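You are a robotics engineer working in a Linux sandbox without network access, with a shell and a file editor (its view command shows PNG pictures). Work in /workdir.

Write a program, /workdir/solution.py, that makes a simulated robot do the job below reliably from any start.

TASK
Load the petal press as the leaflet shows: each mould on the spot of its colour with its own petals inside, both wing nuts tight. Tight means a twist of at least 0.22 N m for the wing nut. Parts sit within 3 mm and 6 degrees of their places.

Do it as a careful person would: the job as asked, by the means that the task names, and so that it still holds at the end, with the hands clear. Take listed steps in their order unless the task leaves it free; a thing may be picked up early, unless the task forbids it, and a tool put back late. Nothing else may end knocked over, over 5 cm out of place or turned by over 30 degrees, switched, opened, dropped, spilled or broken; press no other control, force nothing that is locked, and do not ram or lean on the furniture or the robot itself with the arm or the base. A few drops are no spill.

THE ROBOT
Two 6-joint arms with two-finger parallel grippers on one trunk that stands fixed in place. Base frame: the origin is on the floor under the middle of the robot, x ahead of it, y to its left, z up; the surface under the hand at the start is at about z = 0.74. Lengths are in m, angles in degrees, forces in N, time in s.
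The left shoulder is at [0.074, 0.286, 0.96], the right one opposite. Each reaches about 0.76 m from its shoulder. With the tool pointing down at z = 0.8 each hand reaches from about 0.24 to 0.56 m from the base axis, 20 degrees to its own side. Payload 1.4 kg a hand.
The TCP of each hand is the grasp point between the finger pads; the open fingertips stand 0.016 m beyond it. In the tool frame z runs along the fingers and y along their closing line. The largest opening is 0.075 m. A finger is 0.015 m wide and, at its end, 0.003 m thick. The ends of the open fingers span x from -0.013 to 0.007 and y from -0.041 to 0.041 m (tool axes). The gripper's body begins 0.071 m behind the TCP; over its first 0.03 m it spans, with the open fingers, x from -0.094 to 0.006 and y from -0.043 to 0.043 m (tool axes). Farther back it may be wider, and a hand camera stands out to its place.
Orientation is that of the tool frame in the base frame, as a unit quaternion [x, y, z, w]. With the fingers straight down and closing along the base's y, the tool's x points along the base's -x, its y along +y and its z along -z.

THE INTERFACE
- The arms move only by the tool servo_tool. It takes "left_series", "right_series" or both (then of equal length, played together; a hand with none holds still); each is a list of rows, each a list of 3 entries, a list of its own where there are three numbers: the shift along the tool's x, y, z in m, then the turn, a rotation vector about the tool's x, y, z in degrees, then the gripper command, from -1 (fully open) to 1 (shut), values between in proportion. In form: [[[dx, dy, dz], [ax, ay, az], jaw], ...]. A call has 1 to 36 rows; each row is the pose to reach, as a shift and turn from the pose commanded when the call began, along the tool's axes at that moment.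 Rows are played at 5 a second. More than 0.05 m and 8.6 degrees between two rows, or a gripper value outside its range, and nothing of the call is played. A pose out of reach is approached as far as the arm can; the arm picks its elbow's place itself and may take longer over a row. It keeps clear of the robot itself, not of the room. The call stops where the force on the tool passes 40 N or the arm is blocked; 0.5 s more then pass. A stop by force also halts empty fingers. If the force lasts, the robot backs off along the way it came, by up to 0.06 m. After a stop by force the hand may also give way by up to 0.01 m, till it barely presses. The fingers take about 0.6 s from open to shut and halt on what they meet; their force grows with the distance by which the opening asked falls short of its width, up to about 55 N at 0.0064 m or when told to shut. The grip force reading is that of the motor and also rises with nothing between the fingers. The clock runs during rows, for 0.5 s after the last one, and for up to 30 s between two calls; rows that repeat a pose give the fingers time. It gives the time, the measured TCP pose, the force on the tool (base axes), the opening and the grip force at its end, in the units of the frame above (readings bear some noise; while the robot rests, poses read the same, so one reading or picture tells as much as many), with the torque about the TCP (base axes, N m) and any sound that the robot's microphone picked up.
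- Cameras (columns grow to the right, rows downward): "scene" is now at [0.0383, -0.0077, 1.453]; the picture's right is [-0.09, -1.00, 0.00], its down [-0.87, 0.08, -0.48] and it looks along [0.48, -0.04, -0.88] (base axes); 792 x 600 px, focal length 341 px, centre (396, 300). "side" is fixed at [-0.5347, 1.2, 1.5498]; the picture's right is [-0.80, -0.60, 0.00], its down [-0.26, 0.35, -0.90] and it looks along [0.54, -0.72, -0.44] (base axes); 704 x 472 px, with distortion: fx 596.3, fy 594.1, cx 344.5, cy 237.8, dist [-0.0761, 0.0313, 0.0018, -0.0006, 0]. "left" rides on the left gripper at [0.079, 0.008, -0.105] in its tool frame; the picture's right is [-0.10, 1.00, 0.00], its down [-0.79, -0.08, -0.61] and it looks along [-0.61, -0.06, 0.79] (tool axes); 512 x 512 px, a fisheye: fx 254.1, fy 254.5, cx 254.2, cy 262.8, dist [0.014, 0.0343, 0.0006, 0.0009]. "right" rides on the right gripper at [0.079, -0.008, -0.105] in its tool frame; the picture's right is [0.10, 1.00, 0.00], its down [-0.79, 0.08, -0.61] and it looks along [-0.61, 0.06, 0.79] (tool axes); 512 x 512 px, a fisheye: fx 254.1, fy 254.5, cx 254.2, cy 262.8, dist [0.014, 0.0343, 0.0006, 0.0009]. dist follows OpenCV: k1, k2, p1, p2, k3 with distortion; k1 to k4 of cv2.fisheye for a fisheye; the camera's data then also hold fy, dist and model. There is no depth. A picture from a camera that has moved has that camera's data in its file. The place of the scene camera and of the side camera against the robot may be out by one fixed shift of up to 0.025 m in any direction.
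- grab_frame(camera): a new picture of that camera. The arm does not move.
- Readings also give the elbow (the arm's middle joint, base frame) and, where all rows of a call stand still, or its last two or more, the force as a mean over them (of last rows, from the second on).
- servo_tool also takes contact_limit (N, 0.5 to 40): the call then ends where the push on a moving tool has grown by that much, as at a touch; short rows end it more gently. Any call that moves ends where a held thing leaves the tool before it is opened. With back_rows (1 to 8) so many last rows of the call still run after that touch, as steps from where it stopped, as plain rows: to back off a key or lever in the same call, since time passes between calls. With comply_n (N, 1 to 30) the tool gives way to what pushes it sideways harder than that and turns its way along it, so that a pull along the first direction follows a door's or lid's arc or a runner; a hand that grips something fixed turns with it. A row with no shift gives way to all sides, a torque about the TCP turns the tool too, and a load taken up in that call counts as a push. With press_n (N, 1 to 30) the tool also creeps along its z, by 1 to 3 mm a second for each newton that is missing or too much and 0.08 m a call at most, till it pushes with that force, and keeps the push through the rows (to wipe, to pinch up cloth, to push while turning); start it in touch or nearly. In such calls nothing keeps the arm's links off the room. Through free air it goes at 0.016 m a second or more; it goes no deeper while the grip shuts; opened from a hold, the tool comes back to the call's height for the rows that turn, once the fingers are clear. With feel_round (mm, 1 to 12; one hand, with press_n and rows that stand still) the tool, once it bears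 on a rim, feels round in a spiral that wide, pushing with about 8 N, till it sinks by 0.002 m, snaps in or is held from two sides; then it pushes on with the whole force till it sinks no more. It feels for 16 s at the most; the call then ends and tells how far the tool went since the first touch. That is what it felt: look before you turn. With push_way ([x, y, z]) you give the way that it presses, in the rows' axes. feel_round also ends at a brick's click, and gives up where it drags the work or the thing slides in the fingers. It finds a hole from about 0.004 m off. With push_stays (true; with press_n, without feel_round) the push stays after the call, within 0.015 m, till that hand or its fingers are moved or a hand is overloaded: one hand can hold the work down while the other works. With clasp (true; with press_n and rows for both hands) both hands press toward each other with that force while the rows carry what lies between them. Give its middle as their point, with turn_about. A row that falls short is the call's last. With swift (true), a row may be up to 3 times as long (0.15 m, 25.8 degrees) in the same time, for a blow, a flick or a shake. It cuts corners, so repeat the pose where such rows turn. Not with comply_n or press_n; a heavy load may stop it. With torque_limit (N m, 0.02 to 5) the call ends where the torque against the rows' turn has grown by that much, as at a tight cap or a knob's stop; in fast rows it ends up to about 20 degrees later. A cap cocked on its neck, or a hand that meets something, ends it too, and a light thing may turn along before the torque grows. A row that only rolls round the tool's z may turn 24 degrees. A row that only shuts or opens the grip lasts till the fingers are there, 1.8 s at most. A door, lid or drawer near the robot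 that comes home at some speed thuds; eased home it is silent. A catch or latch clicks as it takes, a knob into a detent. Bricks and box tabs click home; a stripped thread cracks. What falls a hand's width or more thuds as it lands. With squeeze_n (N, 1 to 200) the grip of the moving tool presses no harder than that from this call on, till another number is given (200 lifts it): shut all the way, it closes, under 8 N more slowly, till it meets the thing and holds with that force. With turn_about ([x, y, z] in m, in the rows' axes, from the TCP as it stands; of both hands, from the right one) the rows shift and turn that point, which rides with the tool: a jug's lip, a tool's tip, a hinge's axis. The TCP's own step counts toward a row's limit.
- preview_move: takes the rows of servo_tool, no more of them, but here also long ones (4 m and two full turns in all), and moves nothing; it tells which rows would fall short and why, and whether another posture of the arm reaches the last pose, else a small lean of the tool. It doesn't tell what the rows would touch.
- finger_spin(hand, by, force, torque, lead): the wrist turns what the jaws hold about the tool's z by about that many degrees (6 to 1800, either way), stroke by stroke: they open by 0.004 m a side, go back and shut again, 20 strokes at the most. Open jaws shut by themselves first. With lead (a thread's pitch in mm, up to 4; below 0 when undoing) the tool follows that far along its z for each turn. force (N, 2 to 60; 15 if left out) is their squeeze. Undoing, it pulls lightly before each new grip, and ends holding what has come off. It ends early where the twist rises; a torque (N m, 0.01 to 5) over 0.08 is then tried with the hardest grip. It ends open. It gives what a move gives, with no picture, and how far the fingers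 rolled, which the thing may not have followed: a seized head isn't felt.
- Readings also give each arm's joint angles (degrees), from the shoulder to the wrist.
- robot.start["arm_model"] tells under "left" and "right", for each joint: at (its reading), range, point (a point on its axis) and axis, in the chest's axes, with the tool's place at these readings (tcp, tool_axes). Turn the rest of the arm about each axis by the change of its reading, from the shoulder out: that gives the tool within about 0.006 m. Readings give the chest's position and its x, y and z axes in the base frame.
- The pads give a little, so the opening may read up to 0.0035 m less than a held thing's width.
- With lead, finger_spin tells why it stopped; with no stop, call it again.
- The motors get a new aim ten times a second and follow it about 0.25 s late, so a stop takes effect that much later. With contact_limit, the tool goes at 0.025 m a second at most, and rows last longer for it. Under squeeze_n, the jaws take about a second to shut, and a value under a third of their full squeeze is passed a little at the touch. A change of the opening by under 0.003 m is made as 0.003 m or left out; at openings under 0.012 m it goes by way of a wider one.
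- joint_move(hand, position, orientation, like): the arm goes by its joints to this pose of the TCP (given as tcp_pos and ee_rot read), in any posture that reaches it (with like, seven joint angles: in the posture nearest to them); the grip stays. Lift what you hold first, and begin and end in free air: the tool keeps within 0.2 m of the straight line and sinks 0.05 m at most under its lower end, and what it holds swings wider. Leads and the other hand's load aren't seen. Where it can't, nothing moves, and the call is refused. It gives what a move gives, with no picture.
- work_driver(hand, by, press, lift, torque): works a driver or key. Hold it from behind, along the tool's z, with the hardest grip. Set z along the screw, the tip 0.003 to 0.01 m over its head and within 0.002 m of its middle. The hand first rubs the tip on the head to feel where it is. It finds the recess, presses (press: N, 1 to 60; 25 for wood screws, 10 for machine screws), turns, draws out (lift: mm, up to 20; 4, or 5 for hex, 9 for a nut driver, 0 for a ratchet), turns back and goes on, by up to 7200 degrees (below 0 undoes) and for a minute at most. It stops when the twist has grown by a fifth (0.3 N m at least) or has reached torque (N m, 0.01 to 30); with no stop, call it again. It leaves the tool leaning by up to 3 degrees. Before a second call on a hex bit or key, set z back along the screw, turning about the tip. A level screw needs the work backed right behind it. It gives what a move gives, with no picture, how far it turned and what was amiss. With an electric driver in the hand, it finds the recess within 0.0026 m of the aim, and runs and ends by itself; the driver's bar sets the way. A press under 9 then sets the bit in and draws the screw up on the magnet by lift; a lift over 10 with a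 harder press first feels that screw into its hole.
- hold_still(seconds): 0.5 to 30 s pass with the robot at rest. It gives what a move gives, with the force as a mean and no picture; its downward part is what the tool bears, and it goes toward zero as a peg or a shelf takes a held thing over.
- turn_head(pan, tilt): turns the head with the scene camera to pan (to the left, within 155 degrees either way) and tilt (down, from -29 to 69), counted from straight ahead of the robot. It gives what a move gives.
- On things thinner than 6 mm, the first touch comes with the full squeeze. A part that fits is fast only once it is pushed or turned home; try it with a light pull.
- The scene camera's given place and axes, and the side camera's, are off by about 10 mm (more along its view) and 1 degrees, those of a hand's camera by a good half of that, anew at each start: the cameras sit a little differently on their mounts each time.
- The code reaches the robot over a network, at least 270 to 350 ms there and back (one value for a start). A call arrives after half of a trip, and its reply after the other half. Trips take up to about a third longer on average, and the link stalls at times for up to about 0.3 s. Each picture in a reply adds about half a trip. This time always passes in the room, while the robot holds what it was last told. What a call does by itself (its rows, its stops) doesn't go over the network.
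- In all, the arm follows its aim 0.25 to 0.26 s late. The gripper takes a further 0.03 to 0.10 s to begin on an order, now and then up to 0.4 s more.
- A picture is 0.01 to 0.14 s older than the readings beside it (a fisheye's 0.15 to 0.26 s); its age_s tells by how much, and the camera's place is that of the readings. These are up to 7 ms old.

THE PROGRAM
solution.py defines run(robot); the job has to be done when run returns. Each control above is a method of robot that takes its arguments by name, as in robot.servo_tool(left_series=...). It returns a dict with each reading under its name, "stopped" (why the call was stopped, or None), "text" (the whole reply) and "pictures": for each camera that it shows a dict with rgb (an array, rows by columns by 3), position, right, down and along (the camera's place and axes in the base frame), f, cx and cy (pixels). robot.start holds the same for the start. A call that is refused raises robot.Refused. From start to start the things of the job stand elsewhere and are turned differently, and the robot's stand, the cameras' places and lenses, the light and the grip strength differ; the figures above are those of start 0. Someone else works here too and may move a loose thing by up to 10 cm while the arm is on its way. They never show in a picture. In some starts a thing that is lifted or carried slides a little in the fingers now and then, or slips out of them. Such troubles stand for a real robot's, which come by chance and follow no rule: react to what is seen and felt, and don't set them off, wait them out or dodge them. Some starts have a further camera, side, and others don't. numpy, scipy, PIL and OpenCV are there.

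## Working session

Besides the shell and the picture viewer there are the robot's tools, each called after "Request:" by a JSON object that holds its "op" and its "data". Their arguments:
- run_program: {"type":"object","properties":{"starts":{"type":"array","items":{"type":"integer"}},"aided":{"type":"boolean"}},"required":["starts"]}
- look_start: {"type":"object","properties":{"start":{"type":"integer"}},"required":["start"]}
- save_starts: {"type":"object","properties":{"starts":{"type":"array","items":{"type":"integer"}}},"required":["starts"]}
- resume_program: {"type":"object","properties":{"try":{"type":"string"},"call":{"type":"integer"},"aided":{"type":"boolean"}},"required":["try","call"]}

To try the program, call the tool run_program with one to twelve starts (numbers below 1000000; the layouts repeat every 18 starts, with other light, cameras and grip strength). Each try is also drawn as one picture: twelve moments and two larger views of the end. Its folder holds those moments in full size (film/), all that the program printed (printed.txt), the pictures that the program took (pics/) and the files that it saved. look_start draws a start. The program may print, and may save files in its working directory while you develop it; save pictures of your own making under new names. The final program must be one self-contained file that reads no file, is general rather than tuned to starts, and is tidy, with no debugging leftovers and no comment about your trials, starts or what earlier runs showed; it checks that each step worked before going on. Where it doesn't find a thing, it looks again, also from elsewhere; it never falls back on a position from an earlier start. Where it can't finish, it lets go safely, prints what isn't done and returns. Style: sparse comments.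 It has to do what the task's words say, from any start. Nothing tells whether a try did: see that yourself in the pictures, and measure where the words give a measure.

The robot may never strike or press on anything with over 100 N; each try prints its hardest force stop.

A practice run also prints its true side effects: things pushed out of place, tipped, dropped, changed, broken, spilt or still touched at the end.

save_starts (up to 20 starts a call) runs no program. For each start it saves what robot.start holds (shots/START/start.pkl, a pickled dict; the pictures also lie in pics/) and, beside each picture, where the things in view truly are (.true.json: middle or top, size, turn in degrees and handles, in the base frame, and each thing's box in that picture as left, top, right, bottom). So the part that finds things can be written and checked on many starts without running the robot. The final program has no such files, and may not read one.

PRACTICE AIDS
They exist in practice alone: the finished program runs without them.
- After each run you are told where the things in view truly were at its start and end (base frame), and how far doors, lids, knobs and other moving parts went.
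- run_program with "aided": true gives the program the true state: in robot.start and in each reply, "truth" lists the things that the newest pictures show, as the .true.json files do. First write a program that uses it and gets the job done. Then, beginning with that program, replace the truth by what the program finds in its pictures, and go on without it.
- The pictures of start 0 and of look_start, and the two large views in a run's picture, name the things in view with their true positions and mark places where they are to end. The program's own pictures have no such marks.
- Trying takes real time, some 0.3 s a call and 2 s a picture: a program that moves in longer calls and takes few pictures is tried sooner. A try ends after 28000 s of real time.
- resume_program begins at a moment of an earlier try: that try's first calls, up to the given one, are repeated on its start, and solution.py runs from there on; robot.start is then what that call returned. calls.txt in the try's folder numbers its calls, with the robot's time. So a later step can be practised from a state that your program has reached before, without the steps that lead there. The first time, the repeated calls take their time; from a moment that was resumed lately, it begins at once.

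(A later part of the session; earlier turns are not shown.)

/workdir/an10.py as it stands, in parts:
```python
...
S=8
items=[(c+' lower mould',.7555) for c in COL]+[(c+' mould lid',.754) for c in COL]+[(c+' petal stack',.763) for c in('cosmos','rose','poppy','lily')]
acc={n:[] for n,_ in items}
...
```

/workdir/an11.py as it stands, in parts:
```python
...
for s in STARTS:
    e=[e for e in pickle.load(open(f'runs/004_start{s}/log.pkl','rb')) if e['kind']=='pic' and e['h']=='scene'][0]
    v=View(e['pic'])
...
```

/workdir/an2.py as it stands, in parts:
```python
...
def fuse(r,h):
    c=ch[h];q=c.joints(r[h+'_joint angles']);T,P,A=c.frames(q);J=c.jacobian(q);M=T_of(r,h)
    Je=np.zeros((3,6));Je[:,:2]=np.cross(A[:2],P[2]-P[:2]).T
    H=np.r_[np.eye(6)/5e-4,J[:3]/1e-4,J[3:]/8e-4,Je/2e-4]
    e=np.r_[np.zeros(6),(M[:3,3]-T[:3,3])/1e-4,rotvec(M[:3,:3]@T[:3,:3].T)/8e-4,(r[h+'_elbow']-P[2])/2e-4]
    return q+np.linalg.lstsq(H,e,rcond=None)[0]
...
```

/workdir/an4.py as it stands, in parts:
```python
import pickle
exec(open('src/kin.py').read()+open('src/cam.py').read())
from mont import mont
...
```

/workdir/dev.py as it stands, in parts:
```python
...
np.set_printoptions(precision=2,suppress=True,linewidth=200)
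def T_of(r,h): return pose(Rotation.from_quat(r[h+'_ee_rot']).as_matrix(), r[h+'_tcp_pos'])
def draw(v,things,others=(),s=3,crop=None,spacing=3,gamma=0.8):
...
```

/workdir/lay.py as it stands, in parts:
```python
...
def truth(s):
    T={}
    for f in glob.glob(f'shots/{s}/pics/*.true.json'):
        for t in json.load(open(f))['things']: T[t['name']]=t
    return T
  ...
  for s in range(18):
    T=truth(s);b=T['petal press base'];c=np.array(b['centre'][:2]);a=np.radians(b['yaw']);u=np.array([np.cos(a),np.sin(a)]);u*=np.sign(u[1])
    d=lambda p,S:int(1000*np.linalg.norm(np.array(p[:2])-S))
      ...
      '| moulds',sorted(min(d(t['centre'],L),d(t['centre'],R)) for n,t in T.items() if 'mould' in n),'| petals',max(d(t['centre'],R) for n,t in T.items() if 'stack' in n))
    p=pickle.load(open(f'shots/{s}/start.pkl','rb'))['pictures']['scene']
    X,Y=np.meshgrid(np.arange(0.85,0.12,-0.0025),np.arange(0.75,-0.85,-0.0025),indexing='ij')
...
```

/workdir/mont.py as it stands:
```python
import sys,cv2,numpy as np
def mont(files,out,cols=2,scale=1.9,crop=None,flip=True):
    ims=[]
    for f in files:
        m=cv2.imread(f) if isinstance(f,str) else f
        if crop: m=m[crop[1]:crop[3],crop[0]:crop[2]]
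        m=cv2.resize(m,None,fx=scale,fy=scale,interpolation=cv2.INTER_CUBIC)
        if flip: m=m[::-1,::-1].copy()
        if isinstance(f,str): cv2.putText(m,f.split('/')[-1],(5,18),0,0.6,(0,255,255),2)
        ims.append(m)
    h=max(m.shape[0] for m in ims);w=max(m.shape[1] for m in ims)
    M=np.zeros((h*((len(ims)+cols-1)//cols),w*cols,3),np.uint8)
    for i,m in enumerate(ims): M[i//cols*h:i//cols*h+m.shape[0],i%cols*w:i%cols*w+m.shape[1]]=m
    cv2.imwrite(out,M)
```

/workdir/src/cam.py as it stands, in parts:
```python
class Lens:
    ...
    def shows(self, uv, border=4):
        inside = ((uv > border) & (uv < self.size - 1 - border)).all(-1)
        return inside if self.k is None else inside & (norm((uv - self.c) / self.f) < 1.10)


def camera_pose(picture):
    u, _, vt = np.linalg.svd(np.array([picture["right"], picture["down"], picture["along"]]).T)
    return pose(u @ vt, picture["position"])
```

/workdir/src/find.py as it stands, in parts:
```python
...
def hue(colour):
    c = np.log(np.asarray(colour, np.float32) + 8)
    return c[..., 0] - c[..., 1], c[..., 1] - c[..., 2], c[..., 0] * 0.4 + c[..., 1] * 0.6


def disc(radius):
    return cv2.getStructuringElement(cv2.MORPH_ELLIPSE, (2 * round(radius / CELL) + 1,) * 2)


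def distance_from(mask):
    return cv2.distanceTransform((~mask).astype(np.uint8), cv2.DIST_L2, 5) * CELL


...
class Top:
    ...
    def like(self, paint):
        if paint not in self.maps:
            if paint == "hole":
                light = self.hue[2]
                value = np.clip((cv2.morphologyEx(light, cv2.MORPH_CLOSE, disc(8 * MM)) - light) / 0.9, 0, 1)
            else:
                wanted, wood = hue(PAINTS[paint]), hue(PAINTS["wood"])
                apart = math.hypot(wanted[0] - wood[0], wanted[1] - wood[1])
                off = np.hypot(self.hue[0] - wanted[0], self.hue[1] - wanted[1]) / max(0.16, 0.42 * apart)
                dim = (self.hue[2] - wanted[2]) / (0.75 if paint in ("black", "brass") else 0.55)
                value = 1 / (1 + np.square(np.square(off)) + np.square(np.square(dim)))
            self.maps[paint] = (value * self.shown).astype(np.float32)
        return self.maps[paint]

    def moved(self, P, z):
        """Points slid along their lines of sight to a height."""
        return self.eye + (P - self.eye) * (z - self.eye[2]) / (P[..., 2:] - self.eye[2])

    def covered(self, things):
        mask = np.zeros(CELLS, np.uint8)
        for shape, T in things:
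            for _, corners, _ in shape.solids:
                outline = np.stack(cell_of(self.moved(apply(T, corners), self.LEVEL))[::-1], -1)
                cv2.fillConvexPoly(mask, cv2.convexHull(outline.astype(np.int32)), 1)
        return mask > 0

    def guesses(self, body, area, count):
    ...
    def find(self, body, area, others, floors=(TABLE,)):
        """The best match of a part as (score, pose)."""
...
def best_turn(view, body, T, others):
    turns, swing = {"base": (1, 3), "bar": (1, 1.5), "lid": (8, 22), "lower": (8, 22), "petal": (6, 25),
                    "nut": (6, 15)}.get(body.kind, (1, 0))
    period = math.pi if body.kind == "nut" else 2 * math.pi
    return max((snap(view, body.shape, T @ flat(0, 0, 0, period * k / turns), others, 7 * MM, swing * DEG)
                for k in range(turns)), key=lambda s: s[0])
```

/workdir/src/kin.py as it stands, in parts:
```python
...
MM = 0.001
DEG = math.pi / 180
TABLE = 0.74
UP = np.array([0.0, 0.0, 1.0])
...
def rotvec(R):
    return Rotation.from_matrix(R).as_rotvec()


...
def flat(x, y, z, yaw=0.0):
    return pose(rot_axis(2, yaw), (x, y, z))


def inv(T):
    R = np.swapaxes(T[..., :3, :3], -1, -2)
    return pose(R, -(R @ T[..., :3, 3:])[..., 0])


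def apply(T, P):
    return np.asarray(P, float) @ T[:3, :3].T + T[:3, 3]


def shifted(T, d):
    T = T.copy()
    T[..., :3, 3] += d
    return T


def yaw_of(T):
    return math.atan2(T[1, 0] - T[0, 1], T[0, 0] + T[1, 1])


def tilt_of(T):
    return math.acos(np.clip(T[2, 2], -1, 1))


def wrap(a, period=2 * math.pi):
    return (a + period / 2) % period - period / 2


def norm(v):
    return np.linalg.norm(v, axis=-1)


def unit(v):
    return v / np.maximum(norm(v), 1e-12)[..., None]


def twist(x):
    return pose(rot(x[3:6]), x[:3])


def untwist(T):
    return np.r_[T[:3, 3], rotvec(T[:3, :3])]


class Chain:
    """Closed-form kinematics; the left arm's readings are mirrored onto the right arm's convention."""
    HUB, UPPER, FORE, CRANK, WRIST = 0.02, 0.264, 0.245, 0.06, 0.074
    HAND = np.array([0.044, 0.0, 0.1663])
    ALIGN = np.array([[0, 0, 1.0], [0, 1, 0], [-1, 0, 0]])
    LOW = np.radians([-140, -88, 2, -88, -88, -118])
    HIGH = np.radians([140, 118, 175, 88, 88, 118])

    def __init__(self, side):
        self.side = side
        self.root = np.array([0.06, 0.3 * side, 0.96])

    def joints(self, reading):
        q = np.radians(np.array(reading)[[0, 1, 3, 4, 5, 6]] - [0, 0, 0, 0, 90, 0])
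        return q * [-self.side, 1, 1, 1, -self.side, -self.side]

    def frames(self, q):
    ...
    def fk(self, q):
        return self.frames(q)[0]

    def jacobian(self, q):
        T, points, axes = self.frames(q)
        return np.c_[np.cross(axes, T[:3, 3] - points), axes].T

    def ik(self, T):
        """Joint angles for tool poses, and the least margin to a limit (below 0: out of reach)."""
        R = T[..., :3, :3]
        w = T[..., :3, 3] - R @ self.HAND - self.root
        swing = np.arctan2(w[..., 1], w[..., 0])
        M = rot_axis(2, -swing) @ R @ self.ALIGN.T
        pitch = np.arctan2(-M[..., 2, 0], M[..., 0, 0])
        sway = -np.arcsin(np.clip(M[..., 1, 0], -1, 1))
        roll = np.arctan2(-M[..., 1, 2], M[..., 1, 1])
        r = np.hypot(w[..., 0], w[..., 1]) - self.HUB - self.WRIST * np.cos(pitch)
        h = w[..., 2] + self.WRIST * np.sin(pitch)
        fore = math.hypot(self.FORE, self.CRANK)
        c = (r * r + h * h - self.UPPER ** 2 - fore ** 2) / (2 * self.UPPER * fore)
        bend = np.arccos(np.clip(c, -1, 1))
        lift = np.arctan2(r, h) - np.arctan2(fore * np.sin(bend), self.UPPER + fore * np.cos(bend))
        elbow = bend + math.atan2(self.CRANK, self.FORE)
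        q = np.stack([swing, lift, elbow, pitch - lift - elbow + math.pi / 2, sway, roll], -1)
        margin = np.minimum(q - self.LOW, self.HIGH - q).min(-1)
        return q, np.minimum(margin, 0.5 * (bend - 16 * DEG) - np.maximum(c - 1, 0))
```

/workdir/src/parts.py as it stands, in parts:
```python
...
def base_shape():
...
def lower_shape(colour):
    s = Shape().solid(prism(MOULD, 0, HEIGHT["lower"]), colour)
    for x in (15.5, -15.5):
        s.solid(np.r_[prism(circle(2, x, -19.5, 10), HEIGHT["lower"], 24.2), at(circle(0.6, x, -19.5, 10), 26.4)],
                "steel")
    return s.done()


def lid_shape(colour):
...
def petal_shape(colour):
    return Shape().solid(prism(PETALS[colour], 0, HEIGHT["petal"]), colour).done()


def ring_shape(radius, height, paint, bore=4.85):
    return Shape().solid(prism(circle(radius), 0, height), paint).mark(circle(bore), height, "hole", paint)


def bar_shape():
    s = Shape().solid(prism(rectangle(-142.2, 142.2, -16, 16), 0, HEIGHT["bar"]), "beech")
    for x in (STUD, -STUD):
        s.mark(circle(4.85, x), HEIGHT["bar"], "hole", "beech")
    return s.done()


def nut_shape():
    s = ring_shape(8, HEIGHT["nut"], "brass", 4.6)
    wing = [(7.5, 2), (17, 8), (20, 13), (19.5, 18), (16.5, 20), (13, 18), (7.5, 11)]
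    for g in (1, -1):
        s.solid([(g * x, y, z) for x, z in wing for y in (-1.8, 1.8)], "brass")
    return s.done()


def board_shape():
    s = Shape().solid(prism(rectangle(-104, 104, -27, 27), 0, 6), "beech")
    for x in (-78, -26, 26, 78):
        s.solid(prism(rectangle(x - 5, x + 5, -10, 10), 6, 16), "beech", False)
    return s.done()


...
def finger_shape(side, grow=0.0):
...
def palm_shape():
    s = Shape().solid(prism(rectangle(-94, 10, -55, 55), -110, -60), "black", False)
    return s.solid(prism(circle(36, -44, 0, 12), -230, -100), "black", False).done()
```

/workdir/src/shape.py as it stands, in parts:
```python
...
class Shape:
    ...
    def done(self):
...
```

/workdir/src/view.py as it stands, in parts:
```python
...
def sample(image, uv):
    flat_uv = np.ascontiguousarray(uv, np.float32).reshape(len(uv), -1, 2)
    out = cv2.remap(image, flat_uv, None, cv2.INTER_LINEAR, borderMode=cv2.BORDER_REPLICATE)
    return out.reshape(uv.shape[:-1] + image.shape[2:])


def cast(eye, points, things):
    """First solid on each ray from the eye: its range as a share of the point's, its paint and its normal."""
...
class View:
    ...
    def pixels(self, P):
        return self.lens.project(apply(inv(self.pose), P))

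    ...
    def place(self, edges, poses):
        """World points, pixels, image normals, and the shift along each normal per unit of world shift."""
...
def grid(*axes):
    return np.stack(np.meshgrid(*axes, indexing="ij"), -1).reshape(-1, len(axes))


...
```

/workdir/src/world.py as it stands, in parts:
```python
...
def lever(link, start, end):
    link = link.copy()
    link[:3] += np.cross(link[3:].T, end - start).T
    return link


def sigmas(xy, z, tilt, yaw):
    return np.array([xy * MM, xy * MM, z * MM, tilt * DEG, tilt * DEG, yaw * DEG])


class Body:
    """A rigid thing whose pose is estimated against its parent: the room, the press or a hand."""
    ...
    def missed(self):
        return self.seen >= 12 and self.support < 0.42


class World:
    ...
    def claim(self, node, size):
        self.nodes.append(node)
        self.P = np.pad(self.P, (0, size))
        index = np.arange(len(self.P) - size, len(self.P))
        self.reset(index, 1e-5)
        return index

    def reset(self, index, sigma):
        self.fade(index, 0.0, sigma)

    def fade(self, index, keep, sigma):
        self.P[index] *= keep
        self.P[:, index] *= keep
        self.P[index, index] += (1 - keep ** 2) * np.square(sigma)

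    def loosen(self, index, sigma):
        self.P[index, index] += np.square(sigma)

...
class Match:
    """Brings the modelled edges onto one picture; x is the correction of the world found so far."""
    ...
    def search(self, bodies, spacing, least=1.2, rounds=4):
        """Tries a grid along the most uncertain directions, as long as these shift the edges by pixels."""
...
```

```bash
cd /workdir && python - <<'E'
s=open('src/kin.py').read()
s=s.replace("LOW = np.radians([-140, -88, 2,","LOW = np.radians([-140, -88, 27,")
s=s.replace('''        margin = np.minimum(q - self.LOW, self.HIGH - q).min(-1)
        return q, np.minimum(margin, 0.5 * (bend - 16 * DEG) - np.maximum(c - 1, 0))
''','''        return q, self.margin(q)

    def margin(self, q):
        return np.minimum(q - self.LOW, self.HIGH - q).min(-1)
''')
open('src/kin.py','w').write(s)
E
cat > src/arm.py <<'E'


# ---------------------------------------------------------------- the arms

class Trouble(Exception):
    """A step did not work out; the caller looks again and tries anew."""


class Arm:
    """Works in true poses: the differences from the motors' readings are learnt from the hand's pictures."""
    FRICTION = np.radians([0.22, 0.7, -0.55, 0.65, 0.55, 0.42])
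    SHAKE = [a * (-1) ** i for i, a in enumerate(np.linspace(3, 1, 10))] + [0]
    OFFSET, PLAY, TOOL, ROOT, SAG = slice(0, 6), slice(6, 12), slice(12, 18), slice(18, 21), slice(21, 25)
    FINGERS = [(side, finger_shape(side), finger_shape(side, 1.0)) for side in (1, -1)]
    PALM = palm_shape()
    WIDE = 0.075

    def __init__(self, world, robot, name):
        self.world, self.robot, self.name = world, robot, name
        self.chain = Chain(1 if name == "left" else -1)
        self.rest = np.radians([75 * self.chain.side, -5, 110, 75, 0, 0])
        self.at = world.claim(self, 25)
        self.theta = np.zeros(25)
        self.theta[self.TOOL][:3] = (2.1 * MM, 0.2 * MM, -4 * MM)
        world.reset(self.at, np.r_[np.radians([0.7, 0.9, 1.2, 2.4, 1.8, 1.6] + [0.13] * 6), sigmas(0.7, 1.2, 0.4, 0.4),
                                   0.012, 0.005, 0.005, np.radians([0.6, 0.8, 1, 0.4])])
        self.goal = None
        self.bias = np.zeros(6)
        self.opening, self.holding, self.parked = self.WIDE, None, False
        self.camera = Body(world, name + " camera")
        self.fingers = [Body(world, "finger", "finger", shape) for _, shape, _ in self.FINGERS]
        self.screens = [(f[2], finger) for f, finger in zip(self.FINGERS, self.fingers)] + [(self.PALM, self)]
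        self.q = self.chain.joints(robot.start[name + "_joint angles"])
        self.read(robot.start)
        mount = inv(self.chain.fk(self.q)) @ camera_pose(robot.start["pictures"][name])
        self.camera.put(self.pose() @ inv(twist(self.theta[self.TOOL])) @ mount, sigmas(4.5, 4.5, 0.4, 0.4), self)

    def errors(self, q, theta):
        fore = q[..., 1] + q[..., 2]
        load = np.stack([np.sin(q[..., 1]) + 0.75 * np.sin(fore) - 1.1, np.sin(fore) - 0.8,
                         np.sin(fore + q[..., 3]), np.sin(q[..., 4])], -1)
        error = np.zeros_like(q) + theta[self.OFFSET] + theta[self.PLAY]
        error[..., 1:5] += load * theta[self.SAG]
        return error

    def pose(self, x=None, q=None):
        theta = self.theta if x is None else self.theta + x[self.at]
        q = self.q if q is None else q
        return shifted(self.chain.fk(q + self.errors(q, theta)) @ twist(theta[self.TOOL]), theta[self.ROOT])

    def link(self):
        J, R = self.chain.jacobian(self.q + self.errors(self.q, self.theta)), self.pose()[:3, :3]
        own = J @ np.array([self.errors(self.q, e) for e in np.eye(25)]).T
        own[:, self.TOOL] = np.kron(np.eye(2), R)
        own[:3, self.ROOT] = np.eye(3)
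        L = np.zeros((6, len(self.world.P)))
        L[:, self.at] = own
        return L

    def absorb(self, x):
        self.theta += x[self.at]

    def solve(self, T):
        """The readings at which the tool truly has these poses, and their margin to the joints' limits."""
        q = self.chain.ik(shifted(T, -self.theta[self.ROOT]) @ inv(twist(self.theta[self.TOOL])))[0]
        q = q - self.errors(q - self.errors(q, self.theta), self.theta)
        return q, self.chain.margin(q)

    def near(self, T, margin=2 * DEG):
        """Joint angles for a pose, leant and drawn in as little as the arm's reach asks."""
        out = unit((T[:3, 3] - self.chain.root) * (1, 1, 0))
        steps = grid(np.radians(np.arange(-30, 42, 1.5)), np.arange(0, 0.2, 0.01))
        steps = steps[np.argsort(abs(steps[:, 0]) + 12 * steps[:, 1], kind="stable")]
        leans = Rotation.from_rotvec(steps[:, :1] * np.cross(out, UP)).as_matrix()
        q, room = self.solve(pose(leans @ T[:3, :3], T[:3, 3] - steps[:, 1:] * out))
        q[:, 5] = np.clip(q[:, 5], self.chain.LOW[5] + 1.01 * margin, self.chain.HIGH[5] - 1.01 * margin)
        fits = np.nonzero(self.chain.margin(q) >= margin)[0]
        if not len(fits):
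            raise Trouble("out of reach")
        return q[fits[0]]

    def read(self, reply):
        """Fuses the rounded readings of joints, tool and elbow into finer joint angles."""
        self.reply, name = reply, self.name
        q = self.chain.joints(reply[name + "_joint angles"])
        T, points, axes = self.chain.frames(q)
        J, elbow = self.chain.jacobian(q), np.zeros((3, 6))
        elbow[:, :2] = np.cross(axes[:2], points[2] - points[:2]).T
        turn = rotvec(Rotation.from_quat(reply[name + "_ee_rot"]).as_matrix() @ T[:3, :3].T)
        A = np.r_[np.eye(6) / 5, J[:3], J[3:] / 8, elbow / 2]
        b = np.r_[np.zeros(6), reply[name + "_tcp_pos"] - T[:3, 3], turn / 8, (reply[name + "_elbow"] - points[2]) / 2]
        q = q + np.linalg.lstsq(A, b, rcond=None)[0]
        travel, self.q = norm(q - self.q), q
        self.world.fade(self.at[self.PLAY], 0.7 * math.exp(-travel / 0.3), 0.13 * DEG)
        self.world.loosen(self.at[self.ROOT], 0.3 * MM * math.sqrt(travel))
        self.width = reply[name + "_width"]
        for (side, _, _), finger in zip(self.FINGERS, self.fingers):
            finger.put(self.pose() @ pose(p=(0, side * self.width / 2, 0)), [1e-5, 1e-4, 1e-5, 1e-5, 1e-5, 1e-5], self)

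    def anchor(self, q):
        """A move by the joints, after which the commanded pose is known exactly."""
        T = self.chain.fk(q)
        reply = self.robot.joint_move(hand=self.name, position=T[:3, 3].tolist(),
                                      orientation=Rotation.from_matrix(T[:3, :3]).as_quat().tolist())
        self.read(reply)
        self.goal, self.adrift = (self.q, True) if reply["stopped"] else (q, False)

    def play(self, path, pace=0.04, **options):
        """Runs through joint poses; an entry may be a (pose, opening) pair."""
        steps, last = [], self.goal
        for entry in path:
            q, self.opening = entry if isinstance(entry, tuple) else (entry, self.opening)
            for n in range(1, 500):
                qs = np.linspace(last, q, n + 1)
                Ts = np.array([self.chain.fk(v) for v in qs])
                D = inv(Ts[:-1]) @ Ts[1:]
                if norm(D[:, :3, 3]).max() < pace and norm(rotvec(D[:, :3, :3])).max() < 8.3 * DEG:
                    break
            steps += [(v, T, self.opening) for v, T in zip(qs[1:], Ts[1:])]
            last = q
        self.parked = False
        for k in range(0, len(steps), 36):
            start, rows = inv(self.chain.fk(self.goal)), []
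            for _, T, opening in steps[k:k + 36]:
                x = untwist(start @ T)
                rows.append([x[:3].tolist(), np.degrees(x[3:]).tolist(), float(np.clip(1 - 2 * opening / self.WIDE, -1, 1))])
            reply = self.robot.servo_tool(**{self.name + "_series": rows}, **options)
            self.read(reply)
            self.goal = steps[k + len(rows) - 1][0]
            if reply["stopped"]:
                self.goal, self.adrift = self.q, True
                raise Trouble("the %s arm stopped: %s" % (self.name, reply["stopped"]))

    def shake(self, q):
        """Rows that rock the joints out of their friction, so that they come to rest at q."""
        return [q - self.bias + a * self.FRICTION for a in self.SHAKE]

    def settle(self, path, **options):
        self.play([q - self.bias for q in path] + self.shake(path[-1]), **options)
        self.bias += 0.35 * np.clip(self.q - path[-1], -0.5 * DEG, 0.5 * DEG)
E
cat > src/bench.py <<'E'


# ---------------------------------------------------------------- looking

class Bench:
    def __init__(self, robot):
        self.robot, self.world = robot, World()
        self.arms = [Arm(self.world, robot, name) for name in ("left", "right")]
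        self.head = Body(self.world, "head camera")
        self.parts = []
        self.base = self.add("base", "base", base_shape(), "slate")
        self.lids = [self.add(c + " lid", "lid", lid_shape(c), c) for c in PAIRS]
        self.lowers = [self.add(c + " lower mould", "lower", lower_shape(c), c) for c in PAIRS]
        self.bar = self.add("clamp bar", "bar", bar_shape(), "beech")
        self.petals = [self.add(c + " petals", "petal", petal_shape(c), c) for c in PAIRS.values()]
        self.sleeves, self.washers, self.nuts = (
            [self.add("%s %d" % (kind, i), kind, shape, paint) for i in (1, 2)] for kind, shape, paint in (
                ("sleeve", ring_shape(9, HEIGHT["sleeve"], "black").done(), "black"),
                ("washer", ring_shape(11.6, HEIGHT["washer"], "steel").done(), "steel"),
                ("nut", nut_shape(), "brass")))
        self.board = Body(self.world, "petal board", "board", board_shape())
        self.table = self.from_edge = self.from_tall = None

    def add(self, name, kind, shape, paint):
        self.parts.append(Body(self.world, name, kind, shape, paint))
        return self.parts[-1]

    def things(self, without=()):
        return [(b.shape, b.pose()) for b in self.parts if b.known and b not in without]

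    def picture(self, camera):
        return View(self.robot.grab_frame(camera=camera)["pictures"][camera])

    def map_table(self, top):
        wood = cv2.morphologyEx((top.like("wood") > 0.6).astype(np.uint8), cv2.MORPH_OPEN, disc(4 * MM))
        _, label, stats, _ = cv2.connectedComponentsWithStats(wood)
        wood = (label == 1 + stats[1:, cv2.CC_STAT_AREA].argmax())
        self.table = distance_from(distance_from(wood) > 0.065) > 0.062
        self.from_edge = distance_from(~self.table)
        pale = ~self.table & (top.hue[2] > math.log(110)) & (top.hue[0] < 0.2) & (top.hue[1] < 0.3)
        self.from_tall = distance_from(cv2.morphologyEx(pale.astype(np.uint8), cv2.MORPH_OPEN, disc(6 * MM)) > 0)

    def seek(self, top, body, least):
        floors = (TABLE + 16 * MM,) if body.kind == "petal" and not self.board.known else (TABLE,)
        score, T = top.find(body, self.table, self.things([body]), floors)
        note("seek", body.name, round(score, 2), None if T is None else show(T))
        if score > least:
            body.put(T, sigmas(2, 0.05, 0.05, 0.05 if body.kind in ("sleeve", "washer") else 0.2 / body.shape.radius))
            body.sure = False
        return score > least

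    def survey(self):
        """Looks over the whole table with the head; the arms have to be out of the way."""
        view = self.picture("scene")
        if self.head.known:
            self.track(view, self.head, [], [])
            for b in self.parts:
                b.known &= not (b.missed() and b.parent is None)
        else:
            self.head.put(view.pose, sigmas(0.01, 0.01, 0.001, 0.001))
        top = Top(view)
        first = self.table is None
        if first:
            self.map_table(top)
        for b in self.parts:
            if not b.known:
                self.seek(top, b, 0.55)
        self.track(view, self.head, [], [])
        if first:
            self.place_board()
            self.doubt_head()

    def place_board(self):
        stacks = [(b.pose(), x) for b, x in zip(self.petals, (-26, 78, -78, 26)) if b.known]
        if len(stacks) > 1:
            way, centre = np.polyfit([x * MM for _, x in stacks], [T[:2, 3] for T, _ in stacks], 1)
            self.board.put(flat(*centre, TABLE, math.atan2(way[1], way[0])), sigmas(1.5, 0.05, 0.05, 1))

    def doubt_head(self):
        """All that the head has found shares the error of the head camera's place."""
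        eye, own = self.head.pose()[:3, 3], self.head.link()[:, self.head.at]
        F = np.zeros((len(self.world.P), 6))
        F[self.head.at] = np.eye(6)
        for b in (*self.parts, self.board):
            if b.known:
                T = b.pose()
                shift, sight = lever(own, eye, T[:3, 3])[:3], T[:3, 3] - eye
                F[b.at[:3]] = T[:3, :3].T @ (shift - np.outer(sight / sight[2], shift[2]))
                F[b.at[5]] = own[5]
        self.world.P += F * sigmas(14, 18, 0.9, 0.9) ** 2 @ F.T
        self.mapped = self.head.pose()

    def track(self, view, camera, fingers, screens, held=None):
        """Updates the world from one picture and tells whether the picture agreed with it."""
        eye = camera.pose()[:3, 3]
        scale = {b: view.lens.f[0] / norm(b.pose()[:3, 3] - eye) for b in (*self.parts, self.board) if b.known}
        bodies = [b for b in scale if camera is self.head or scale[b] > 550]
        fixed = [b for b in bodies if b is not held]
        match = Match(self.world, view, camera, bodies, screens)
        if fingers:
            match.search(fingers, 3)
        if fixed:
            match.search(fixed, 8)
            match.fit(fixed + fingers, 7, (4, 3, 2.5, 2, 1.6, 1.3))
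        for b in bodies:
            doubt = np.sqrt(self.world.P[b.at, b.at]) * np.repeat((1, b.shape.radius), 3)
            if b.kind != "board" and not b.sure and scale[b] > 900 and self.in_view(view, b, screens) > 0.9:
                view.pose = camera.pose(match.x)
                others = [(o.shape, o.pose(match.x)) for o in bodies if o is not b]
                fit, T = best_turn(view, b, b.pose(match.x), others + [(s, n.pose(match.x)) for s, n in screens])
                if fit > 0.55:
                    b.local, b.sure = T @ inv(twist(match.x[b.at])), scale[b] > 1300
            elif doubt.max() * scale[b] > 1:
                match.search([b], 3, rounds=3)
        agreed = match.fit(bodies + fingers, 4 if view.lens.k is not None else 2)
        if any(b.missed() for b in bodies):
            agreed = match.fit([b for b in bodies + fingers if not b.missed()])
        note("track", camera.name, round(agreed, 2), "missed:", [(b.name, int(b.seen), round(float(b.support), 2)) for b in bodies if b.missed()])
        self.world.absorb(match.x, match.P)
        view.pose = camera.pose()
        for b in fixed:
            self.world.loosen(b.at, sigmas(0.08, 0.005, 0.005, 0.003 / b.shape.radius))
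        record(self, view, screens)
        return agreed > 0.5

    def in_view(self, view, body, screens):
        """The share of a part that is in the picture and not behind the hand."""
        P = apply(body.pose(), body.shape.rows[::5, :3])
        free = view.lens.shows(view.pixels(P))
        if screens:
            free &= cast(view.pose[:3, 3], P, [(s, node.pose()) for s, node in screens])[0] > 1
        return free.mean()

    def look(self, arm):
        view = self.picture(arm.name)
        self.track(view, arm.camera, [] if arm.holding else arm.fingers, arm.screens, arm.holding)
        return view
E
cat >> dev.py <<'E'
def note(*a): print(*a)
def show(T): return '(%.1f %.1f %.1f y%.1f t%.1f)'%(T[0,3]/MM,T[1,3]/MM,(T[2,3]-TABLE*(T[2,3]>.5))/MM,yaw_of(T)/DEG,tilt_of(T)/DEG)
def record(*a): pass
E
cat > t1.py <<'E'
from dev import *
from lay import truth
class Fake:
    def grab_frame(self,camera): return dict(pictures={camera:self.pic})
def cmp(B,tr):
    o=[]
    for b in B.parts:
        n={'base':'petal press base','pink petals':'cosmos petal stack','red petals':'rose petal stack','orange petals':'poppy petal stack','purple petals':'lily petal stack'}.get(b.name,b.name.replace(' lid',' mould lid'))
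        if n in tr and b.known: T=b.pose();o.append('%.0f,%.0f,%.0f'%(*((T[:2,3]-tr[n]['centre'][:2])/MM),wrap(yaw_of(T)/DEG-tr[n]['yaw'],180 if b.kind=='bar' else 360)))
        elif not b.known: o.append('NO '+b.name)
    print(' '.join(o))
OUT=[]
for s in map(int,sys.argv[1:]):
    import dev
    N=[];dev.note=lambda *a:N.append(a)
    R=Fake();R.start=pickle.load(open(f'shots/{s}/start.pkl','rb'));B=Bench(R);tr=truth(s)
    L=[e for e in pickle.load(open(f'runs/004_start{s}/log.pkl','rb')) if e['kind']=='pic']
    t=time.time();R.pic=L[0]['pic'];B.survey();print('start',s,round(time.time()-t,1),[float(a[2]) for a in N],N[-1][4]);cmp(B,tr);N.clear()
    t=time.time();O=[]
    for e in L[1:25]:
        a=B.arms[e['h']=='right'];a.read(e['r']);R.pic=e['pic'];v=B.look(a);O.append((v.pose,[(n.pose()) for _,n in a.screens]))
    print(round((time.time()-t)/24,2),' '.join('%.2f%s'%(a[2],a[4] or '') for a in N));cmp(B,tr)
    pickle.dump((O,[(b.name,b.kind,b.pose()) for b in B.parts+[B.board]]),open(f'/tmp/t1_{s}.pkl','wb'))
E
python t1.py 0 1 3
```

```text
start 0 1.6 [0.78, 0.8, 0.78, 0.8, 0.74, 0.87, 0.84, 0.84, 0.82, 0.9, 0.83, 0.83, 0.71, 0.82, 0.85, 0.83, 0.97, 0.89, 0.93, 0.89, 0.92] []
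-16,-1,0 -23,-8,0 -17,-11,1 -15,-6,-0 -14,-9,2 -19,-6,-1 -17,-4,-1 -21,-10,1 -16,-4,-2 -14,0,0 -17,5,2 -18,6,-7 -17,5,2 -16,5,-0
0.53 0.95 0.89 0.96 0.94 0.92 0.91 0.90 0.90 0.91 0.92 0.87 0.90 0.90[('petal board', 25, 0.0)] 0.93 0.93 0.88 0.93 0.90 0.88[('petal board', 35, 0.0)] 0.92 0.91 0.93 0.93 0.96
-10,-1,0 -10,-1,0 -10,-1,1 -10,0,0 -10,-0,0 -10,-0,-0 -10,-0,-0 -10,-0,0 -10,0,-1 -11,-1,-0 -10,-1,0 -10,-3,-0 -11,-1,-0 -10,-2,1
start 1 1.8 [0.84, 0.86, 0.82, 0.18, 0.73, 0.88, 0.84, 0.88, 0.85, 0.94, 0.84, 0.8, 0.66, 0.82, 0.5, 0.5, 0.85, 0.79, 0.88, 0.88, 0.94] []
-10,28,-0 -10,32,0 -6,37,-0 NO teal lid -7,38,-2 -6,34,-0 -9,36,-1 -7,35,-0 -9,32,1 -13,28,-0 -14,26,-0 -14,25,-11 -13,26,15 -15,26,-1 NO sleeve 1 NO sleeve 2
0.28 0.94 0.90 0.93 0.87 0.80 0.91 0.88 0.95 0.89 0.95 0.93 0.94 0.89 0.89 0.88 0.92 0.88 0.92 0.91 0.91[('petal board', 45, 0.05)] 0.90 0.91 0.87 0.91
5,-0,0 6,-0,0 8,0,-1 NO teal lid 7,1,-0 7,0,-0 7,1,0 7,0,-1 6,-1,-0 5,-1,-0 4,-1,0 4,-3,1 4,0,1 4,-2,-0 NO sleeve 1 NO sleeve 2
start 3 1.2 [0.75, 0.81, 0.74, 0.66, 0.64, 0.79, 0.77, 0.8, 0.77, 0.78, 0.78, 0.81, 0.7, 0.81, 0.51, 0.51, 0.97, 0.95, 0.92, 0.9, 0.94] []
-6,4,1 -6,2,1 -11,8,0 -8,7,-1 -10,7,1 -9,9,-0 -8,7,-0 -10,8,-0 -9,6,0 -11,5,0 -5,-1,-1 -4,-3,-1 -6,1,-3 -4,-3,-1 NO sleeve 1 NO sleeve 2
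0.38 0.97 0.88 0.94 0.94 0.93 0.91 0.93 0.92 0.94 0.95 0.92 0.92 0.90 0.87[('petal board', 55, 0.31)] 0.87 0.87[('petal board', 51, 0.0)] 0.87 0.90 0.91[('petal board', 50, 0.38)] 0.80 0.92 0.87 0.80 0.90
1,-7,-1 0,-6,-1 7,-5,-0 4,-7,-1 4,-5,-1 7,-6,-1 3,-6,-1 6,-6,-1 5,-6,-1 3,-4,-1 -2,-6,-0 -3,-7,-0 -2,-6,-3 -3,-7,-1 NO sleeve 1 NO sleeve 2
```

```bash
cd /workdir && cat > t2.py <<'E'
from dev import *
import dev
dev.note=lambda *a:None
class Fake:
    def grab_frame(self,camera): return dict(pictures={camera:self.pic})
ims=[]
for s in (1,3):
    R=Fake();R.start=pickle.load(open(f'shots/{s}/start.pkl','rb'));B=Bench(R)
    R.pic=[e for e in pickle.load(open(f'runs/004_start{s}/log.pkl','rb')) if e['kind']=='pic'][0]['pic'];B.survey()
    v=View(R.pic);top=Top(v)
    for c,P,y in top.guesses(B.sleeves[0],B.table,4):
        T=flat(*top.moved(P,TABLE+.017)[:2],TABLE);r=best_turn(v,B.sleeves[0],T,[]);print(c,P,r[0],show(T),show(r[1]),sample(v.image,v.pixels(P[None])))
    m=np.dstack([top.like('black'),0.5*top.like('wood')+.3*B.table,B.from_tall==0]);ims.append((m[::-1,::-1]*255).astype('u1'))
mont(ims,'a.png',2,1,flip=False)
E
python t2.py
```

```text
0.7596175 [ 0.22 -0.76  0.75] 0.3298137496991937 (214.8 -754.6 0.0 y0.0 t0.0) (205.0 -764.4 0.0 y0.0 t0.0) [[40.42 38.55 35.12]]
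0.7248066 [ 0.2  -0.72  0.75] 0.37123542597162457 (194.9 -714.9 0.0 y0.0 t0.0) (192.9 -708.8 0.0 y0.0 t0.0) [[43.9  40.12 37.64]]
0.65023285 [ 0.14 -0.47  0.75] 0.43433505288894786 (139.3 -464.7 0.0 y0.0 t0.0) (153.6 -460.1 0.0 y0.0 t0.0) [[58.02 57.35 55.31]]
0.63857394 [0.16 0.54 0.75] 0.4024757888186766 (159.2 540.1 0.0 y0.0 t0.0) (162.2 532.3 0.0 y0.0 t0.0) [[66.9  65.94 64.15]]
0.6861079 [ 0.2  -0.77  0.75] 0.3927053011103371 (194.9 -762.6 0.0 y0.0 t0.0) (194.9 -768.0 0.0 y0.0 t0.0) [[46.92 43.05 37.53]]
0.6779734 [ 0.15 -0.76  0.75] 0.1616346301444407 (151.2 -754.6 0.0 y0.0 t0.0) (160.7 -755.3 0.0 y0.0 t0.0) [[52.61 49.05 44.34]]
0.64733213 [0.16 0.5  0.75] 0.45622757751966586 (155.2 500.4 0.0 y0.0 t0.0) (156.9 494.2 0.0 y0.0 t0.0) [[64.43 62.1  59.57]]
0.56454784 [0.13 0.5  0.75] 0.23589941185939373 (131.4 500.4 0.0 y0.0 t0.0) (145.5 495.9 0.0 y0.0 t0.0) [[64.37 62.13 58.93]]
```

View /workdir/a.png

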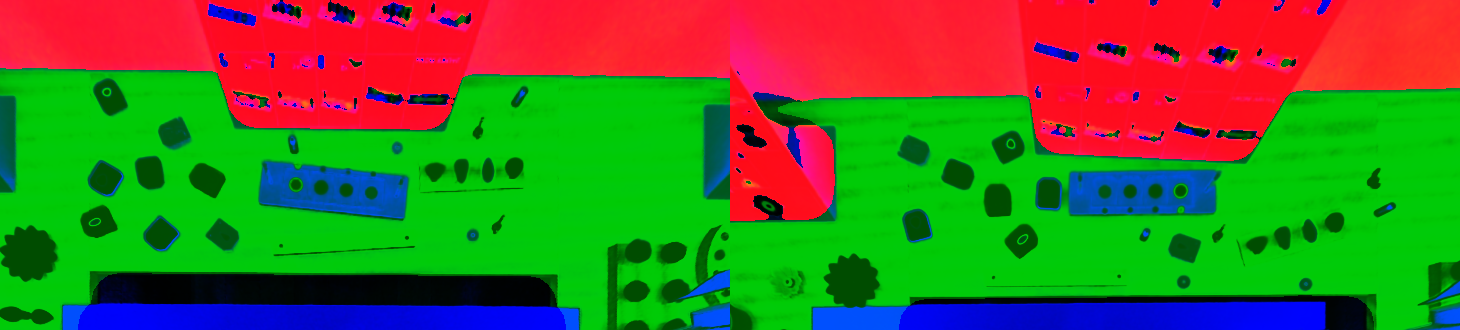

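```bash
cd /workdir && python - <<'E'
s=open('src/find.py').read()
s=s.replace('''(0.75 if paint in ("black", "brass") else 0.55)
''','''(0.75 if paint == "brass" else 0.55)
                dim = np.maximum(dim, 0) if paint == "black" else dim
''')
open('src/find.py','w').write(s)
s=open('src/bench.py').read()
a=s.index('    def map_table');b=s.index('    def seek')
s=s[:a]+'''    def map_table(self, top):
        _, label, stats, _ = cv2.connectedComponentsWithStats(opened(top.like("wood") > 0.6, 4 * MM).astype(np.uint8))
        wood = label == 1 + stats[1:, cv2.CC_STAT_AREA].argmax()
        self.table = distance_from(distance_from(wood) > 0.065) > 0.062

    def map_clutter(self, top):
        ours = top.covered([(b.shape, b.pose()) for b in (*self.parts, self.board) if b.known])
        clutter = (top.like("wood") < 0.5) & (distance_from(ours) > 6 * MM)
        pale = (top.hue[2] > math.log(110)) & (top.hue[0] < 0.2) & (top.hue[1] < 0.3)
        self.from_edge = distance_from(opened(clutter, 4 * MM))
        self.from_tall = distance_from(opened(clutter & pale, 6 * MM))

'''+s[b:]
s=s.replace("            self.place_board()\n","            self.place_board()\n            self.map_clutter(top)\n")
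open('src/bench.py','w').write(s)
s=open('src/find.py').read()
s=s.replace("def distance_from","def opened(mask, radius):\n    return cv2.morphologyEx(mask.astype(np.uint8), cv2.MORPH_OPEN, disc(radius)) > 0\n\n\ndef distance_from")
open('src/find.py','w').write(s)
s=open('t2.py').read()
s=s.replace("B.sleeves[0]","B.lids[2]").replace("(1,3)","(1,3)").replace("+.017","+.011")
open('t2.py','w').write(s)
E
python t2.py; python t1.py 1 6 9 13
```

```text
0.23383921 [ 0.44 -0.2   0.75] 0.14759304397531894 (444.6 -196.3 0.0 y0.0 t0.0) (446.2 -205.2 0.0 y22.4 t0.0) [[243.67 130.49  57.91]]
0.7638062 [0.49 0.12 0.75] 0.6209278833764174 (492.6 116.2 0.0 y0.0 t0.0) (486.6 120.6 0.0 y-153.4 t0.0) [[233.65 129.53  66.6 ]]
start 1 3.0 [0.84, 0.86, 0.82, 0.18, 0.73, 0.88, 0.84, 0.88, 0.85, 0.94, 0.84, 0.8, 0.66, 0.82, 0.5, 0.5, 0.85, 0.79, 0.88, 0.88, 0.94] []
-10,28,-0 -10,32,0 -6,37,-0 NO teal lid -7,38,-2 -6,34,-0 -9,36,-1 -7,35,-0 -9,32,1 -13,28,-0 -14,26,-0 -14,25,-11 -13,26,15 -15,26,-1 NO sleeve 1 NO sleeve 2
0.31 0.94 0.90 0.93 0.87 0.80 0.91 0.88 0.95 0.89 0.95 0.93 0.94 0.89 0.89 0.88 0.92 0.88 0.92 0.91 0.91[('petal board', 45, 0.05)] 0.90 0.91 0.87 0.91
5,-0,0 6,-0,0 8,0,-1 NO teal lid 7,1,-0 7,0,-0 7,1,0 7,0,-1 6,-1,-0 5,-1,-0 4,-1,0 4,-3,1 4,0,1 4,-2,-0 NO sleeve 1 NO sleeve 2
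start 6 1.2 [0.72, 0.82, 0.76, 0.19, 0.71, 0.84, 0.82, 0.84, 0.79, 0.69, 0.81, 0.81, 0.69, 0.82, 0.48, 0.48, 0.91, 0.82, 0.93, 0.91, 0.87] []
-23,11,-0 -19,7,-0 -24,3,2 NO teal lid -19,2,1 -27,-0,-1 -22,6,1 -24,-1,0 -18,-1,-1 -27,17,4 -25,23,1 -24,27,5 -25,21,1 -23,24,-1 NO sleeve 1 NO sleeve 2
0.35 0.91[('clamp bar', 57, 0.11)] 0.96[('clamp bar', 31, 0.05)] 0.87[('clamp bar', 127, 0.07)] 0.94 0.92[('clamp bar', 33, 0.09)] 0.94[('clamp bar', 12, 0.17)] 0.92[('clamp bar', 47, 0.02)] 0.94[('clamp bar', 29, 0.04)] 0.94 0.94 0.93 0.92[('clamp bar', 65, 0.07)] 0.88 0.87 0.85 0.91[('clamp bar', 86, 0.0), ('petal board', 26, 0.42)] 0.85 0.87 0.92 0.83[('petal board', 63, 0.0)] 0.81 0.85 0.88[('clamp bar', 137, 0.32), ('petal board', 19, 0.0)] 0.92[('clamp bar', 17, 0.41)]
-8,-1,-0 -8,-1,-0 -7,-1,-0 NO teal lid -7,-0,-0 -6,-1,-0 -7,-1,0 -6,-0,-0 -6,1,-1 -16,-1,3 -9,-2,-1 -9,-1,-1 -9,-1,-0 -10,-1,-0 NO sleeve 1 NO sleeve 2
start 9 1.4 [0.79, 0.89, 0.82, 0.79, 0.75, 0.83, 0.83, 0.77, 0.83, 0.96, 0.81, 0.78, 0.67, 0.83, 0.87, 0.82, 0.87, 0.86, 0.91, 0.88, 0.97] []
4,-11,-1 4,-13,1 4,-15,0 4,-14,0 4,-14,-0 4,-13,-0 3,-13,1 3,-15,-0 3,-15,2 4,-11,0 2,-8,-0 2,-7,-4 2,-9,-0 2,-8,0
0.37 0.94 0.94 0.91 0.92 0.88 0.91 0.96 0.93 0.93 0.92 0.93 0.92 0.87 0.92 0.84[('petal board', 52, 0.0)] 0.88 0.83 0.87 0.91 0.87[('petal board', 51, 0.0)] 0.83[('petal board', 47, 0.0)] 0.84[('petal board', 44, 0.0)] 0.86 0.88[('clamp bar', 77, 0.4)]
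4,3,-0 3,3,0 2,4,0 2,3,0 2,3,-0 3,4,1 3,4,1 2,5,0 3,4,-1 2,3,0 3,2,-0 3,1,0 3,2,-1 3,2,1
start 13 1.3 [0.84, 0.82, 0.83, 0.81, 0.26, 0.84, 0.85, 0.87, 0.86, 1.0, 0.84, 0.84, 0.68, 0.83, 0.88, 0.88, 0.83, 0.83, 0.84, 0.86, 0.97] []
-0,-6,-2 6,-3,-2 12,-2,-1 9,-2,-2 NO yellow lid 11,-5,-1 5,-6,-1 8,-8,-1 7,-6,-1 0,-4,-1 -9,-4,-1 -11,-3,-2 -7,-3,4 -10,-4,-1
0.46 0.94[('nut 1', 19, 0.25)] 0.93 0.95 0.98[('nut 1', 22, 0.11)] 0.95[('nut 1', 23, 0.35)] 0.91[('nut 1', 30, 0.31)] 0.91 0.92 0.91 0.96[('nut 1', 28, 0.14)] 0.94[('nut 1', 27, 0.41)] 0.97 0.84[('petal board', 32, 0.0)] 0.89 0.86 0.91[('petal board', 47, 0.0)] 0.95[('petal board', 55, 0.0)] 0.95 0.92[('petal board', 51, 0.0)] 0.92 0.95 0.94 0.91[('petal board', 51, 0.04)] 0.93
1,-4,-1 2,-3,-0 3,-2,-0 2,-3,-1 NO yellow lid 3,-3,0 2,-4,-0 2,-4,-0 2,-4,-0 -1,-4,0 -1,-4,-0 -3,-5,-1 -1,-4,-2 -2,-5,-1
```

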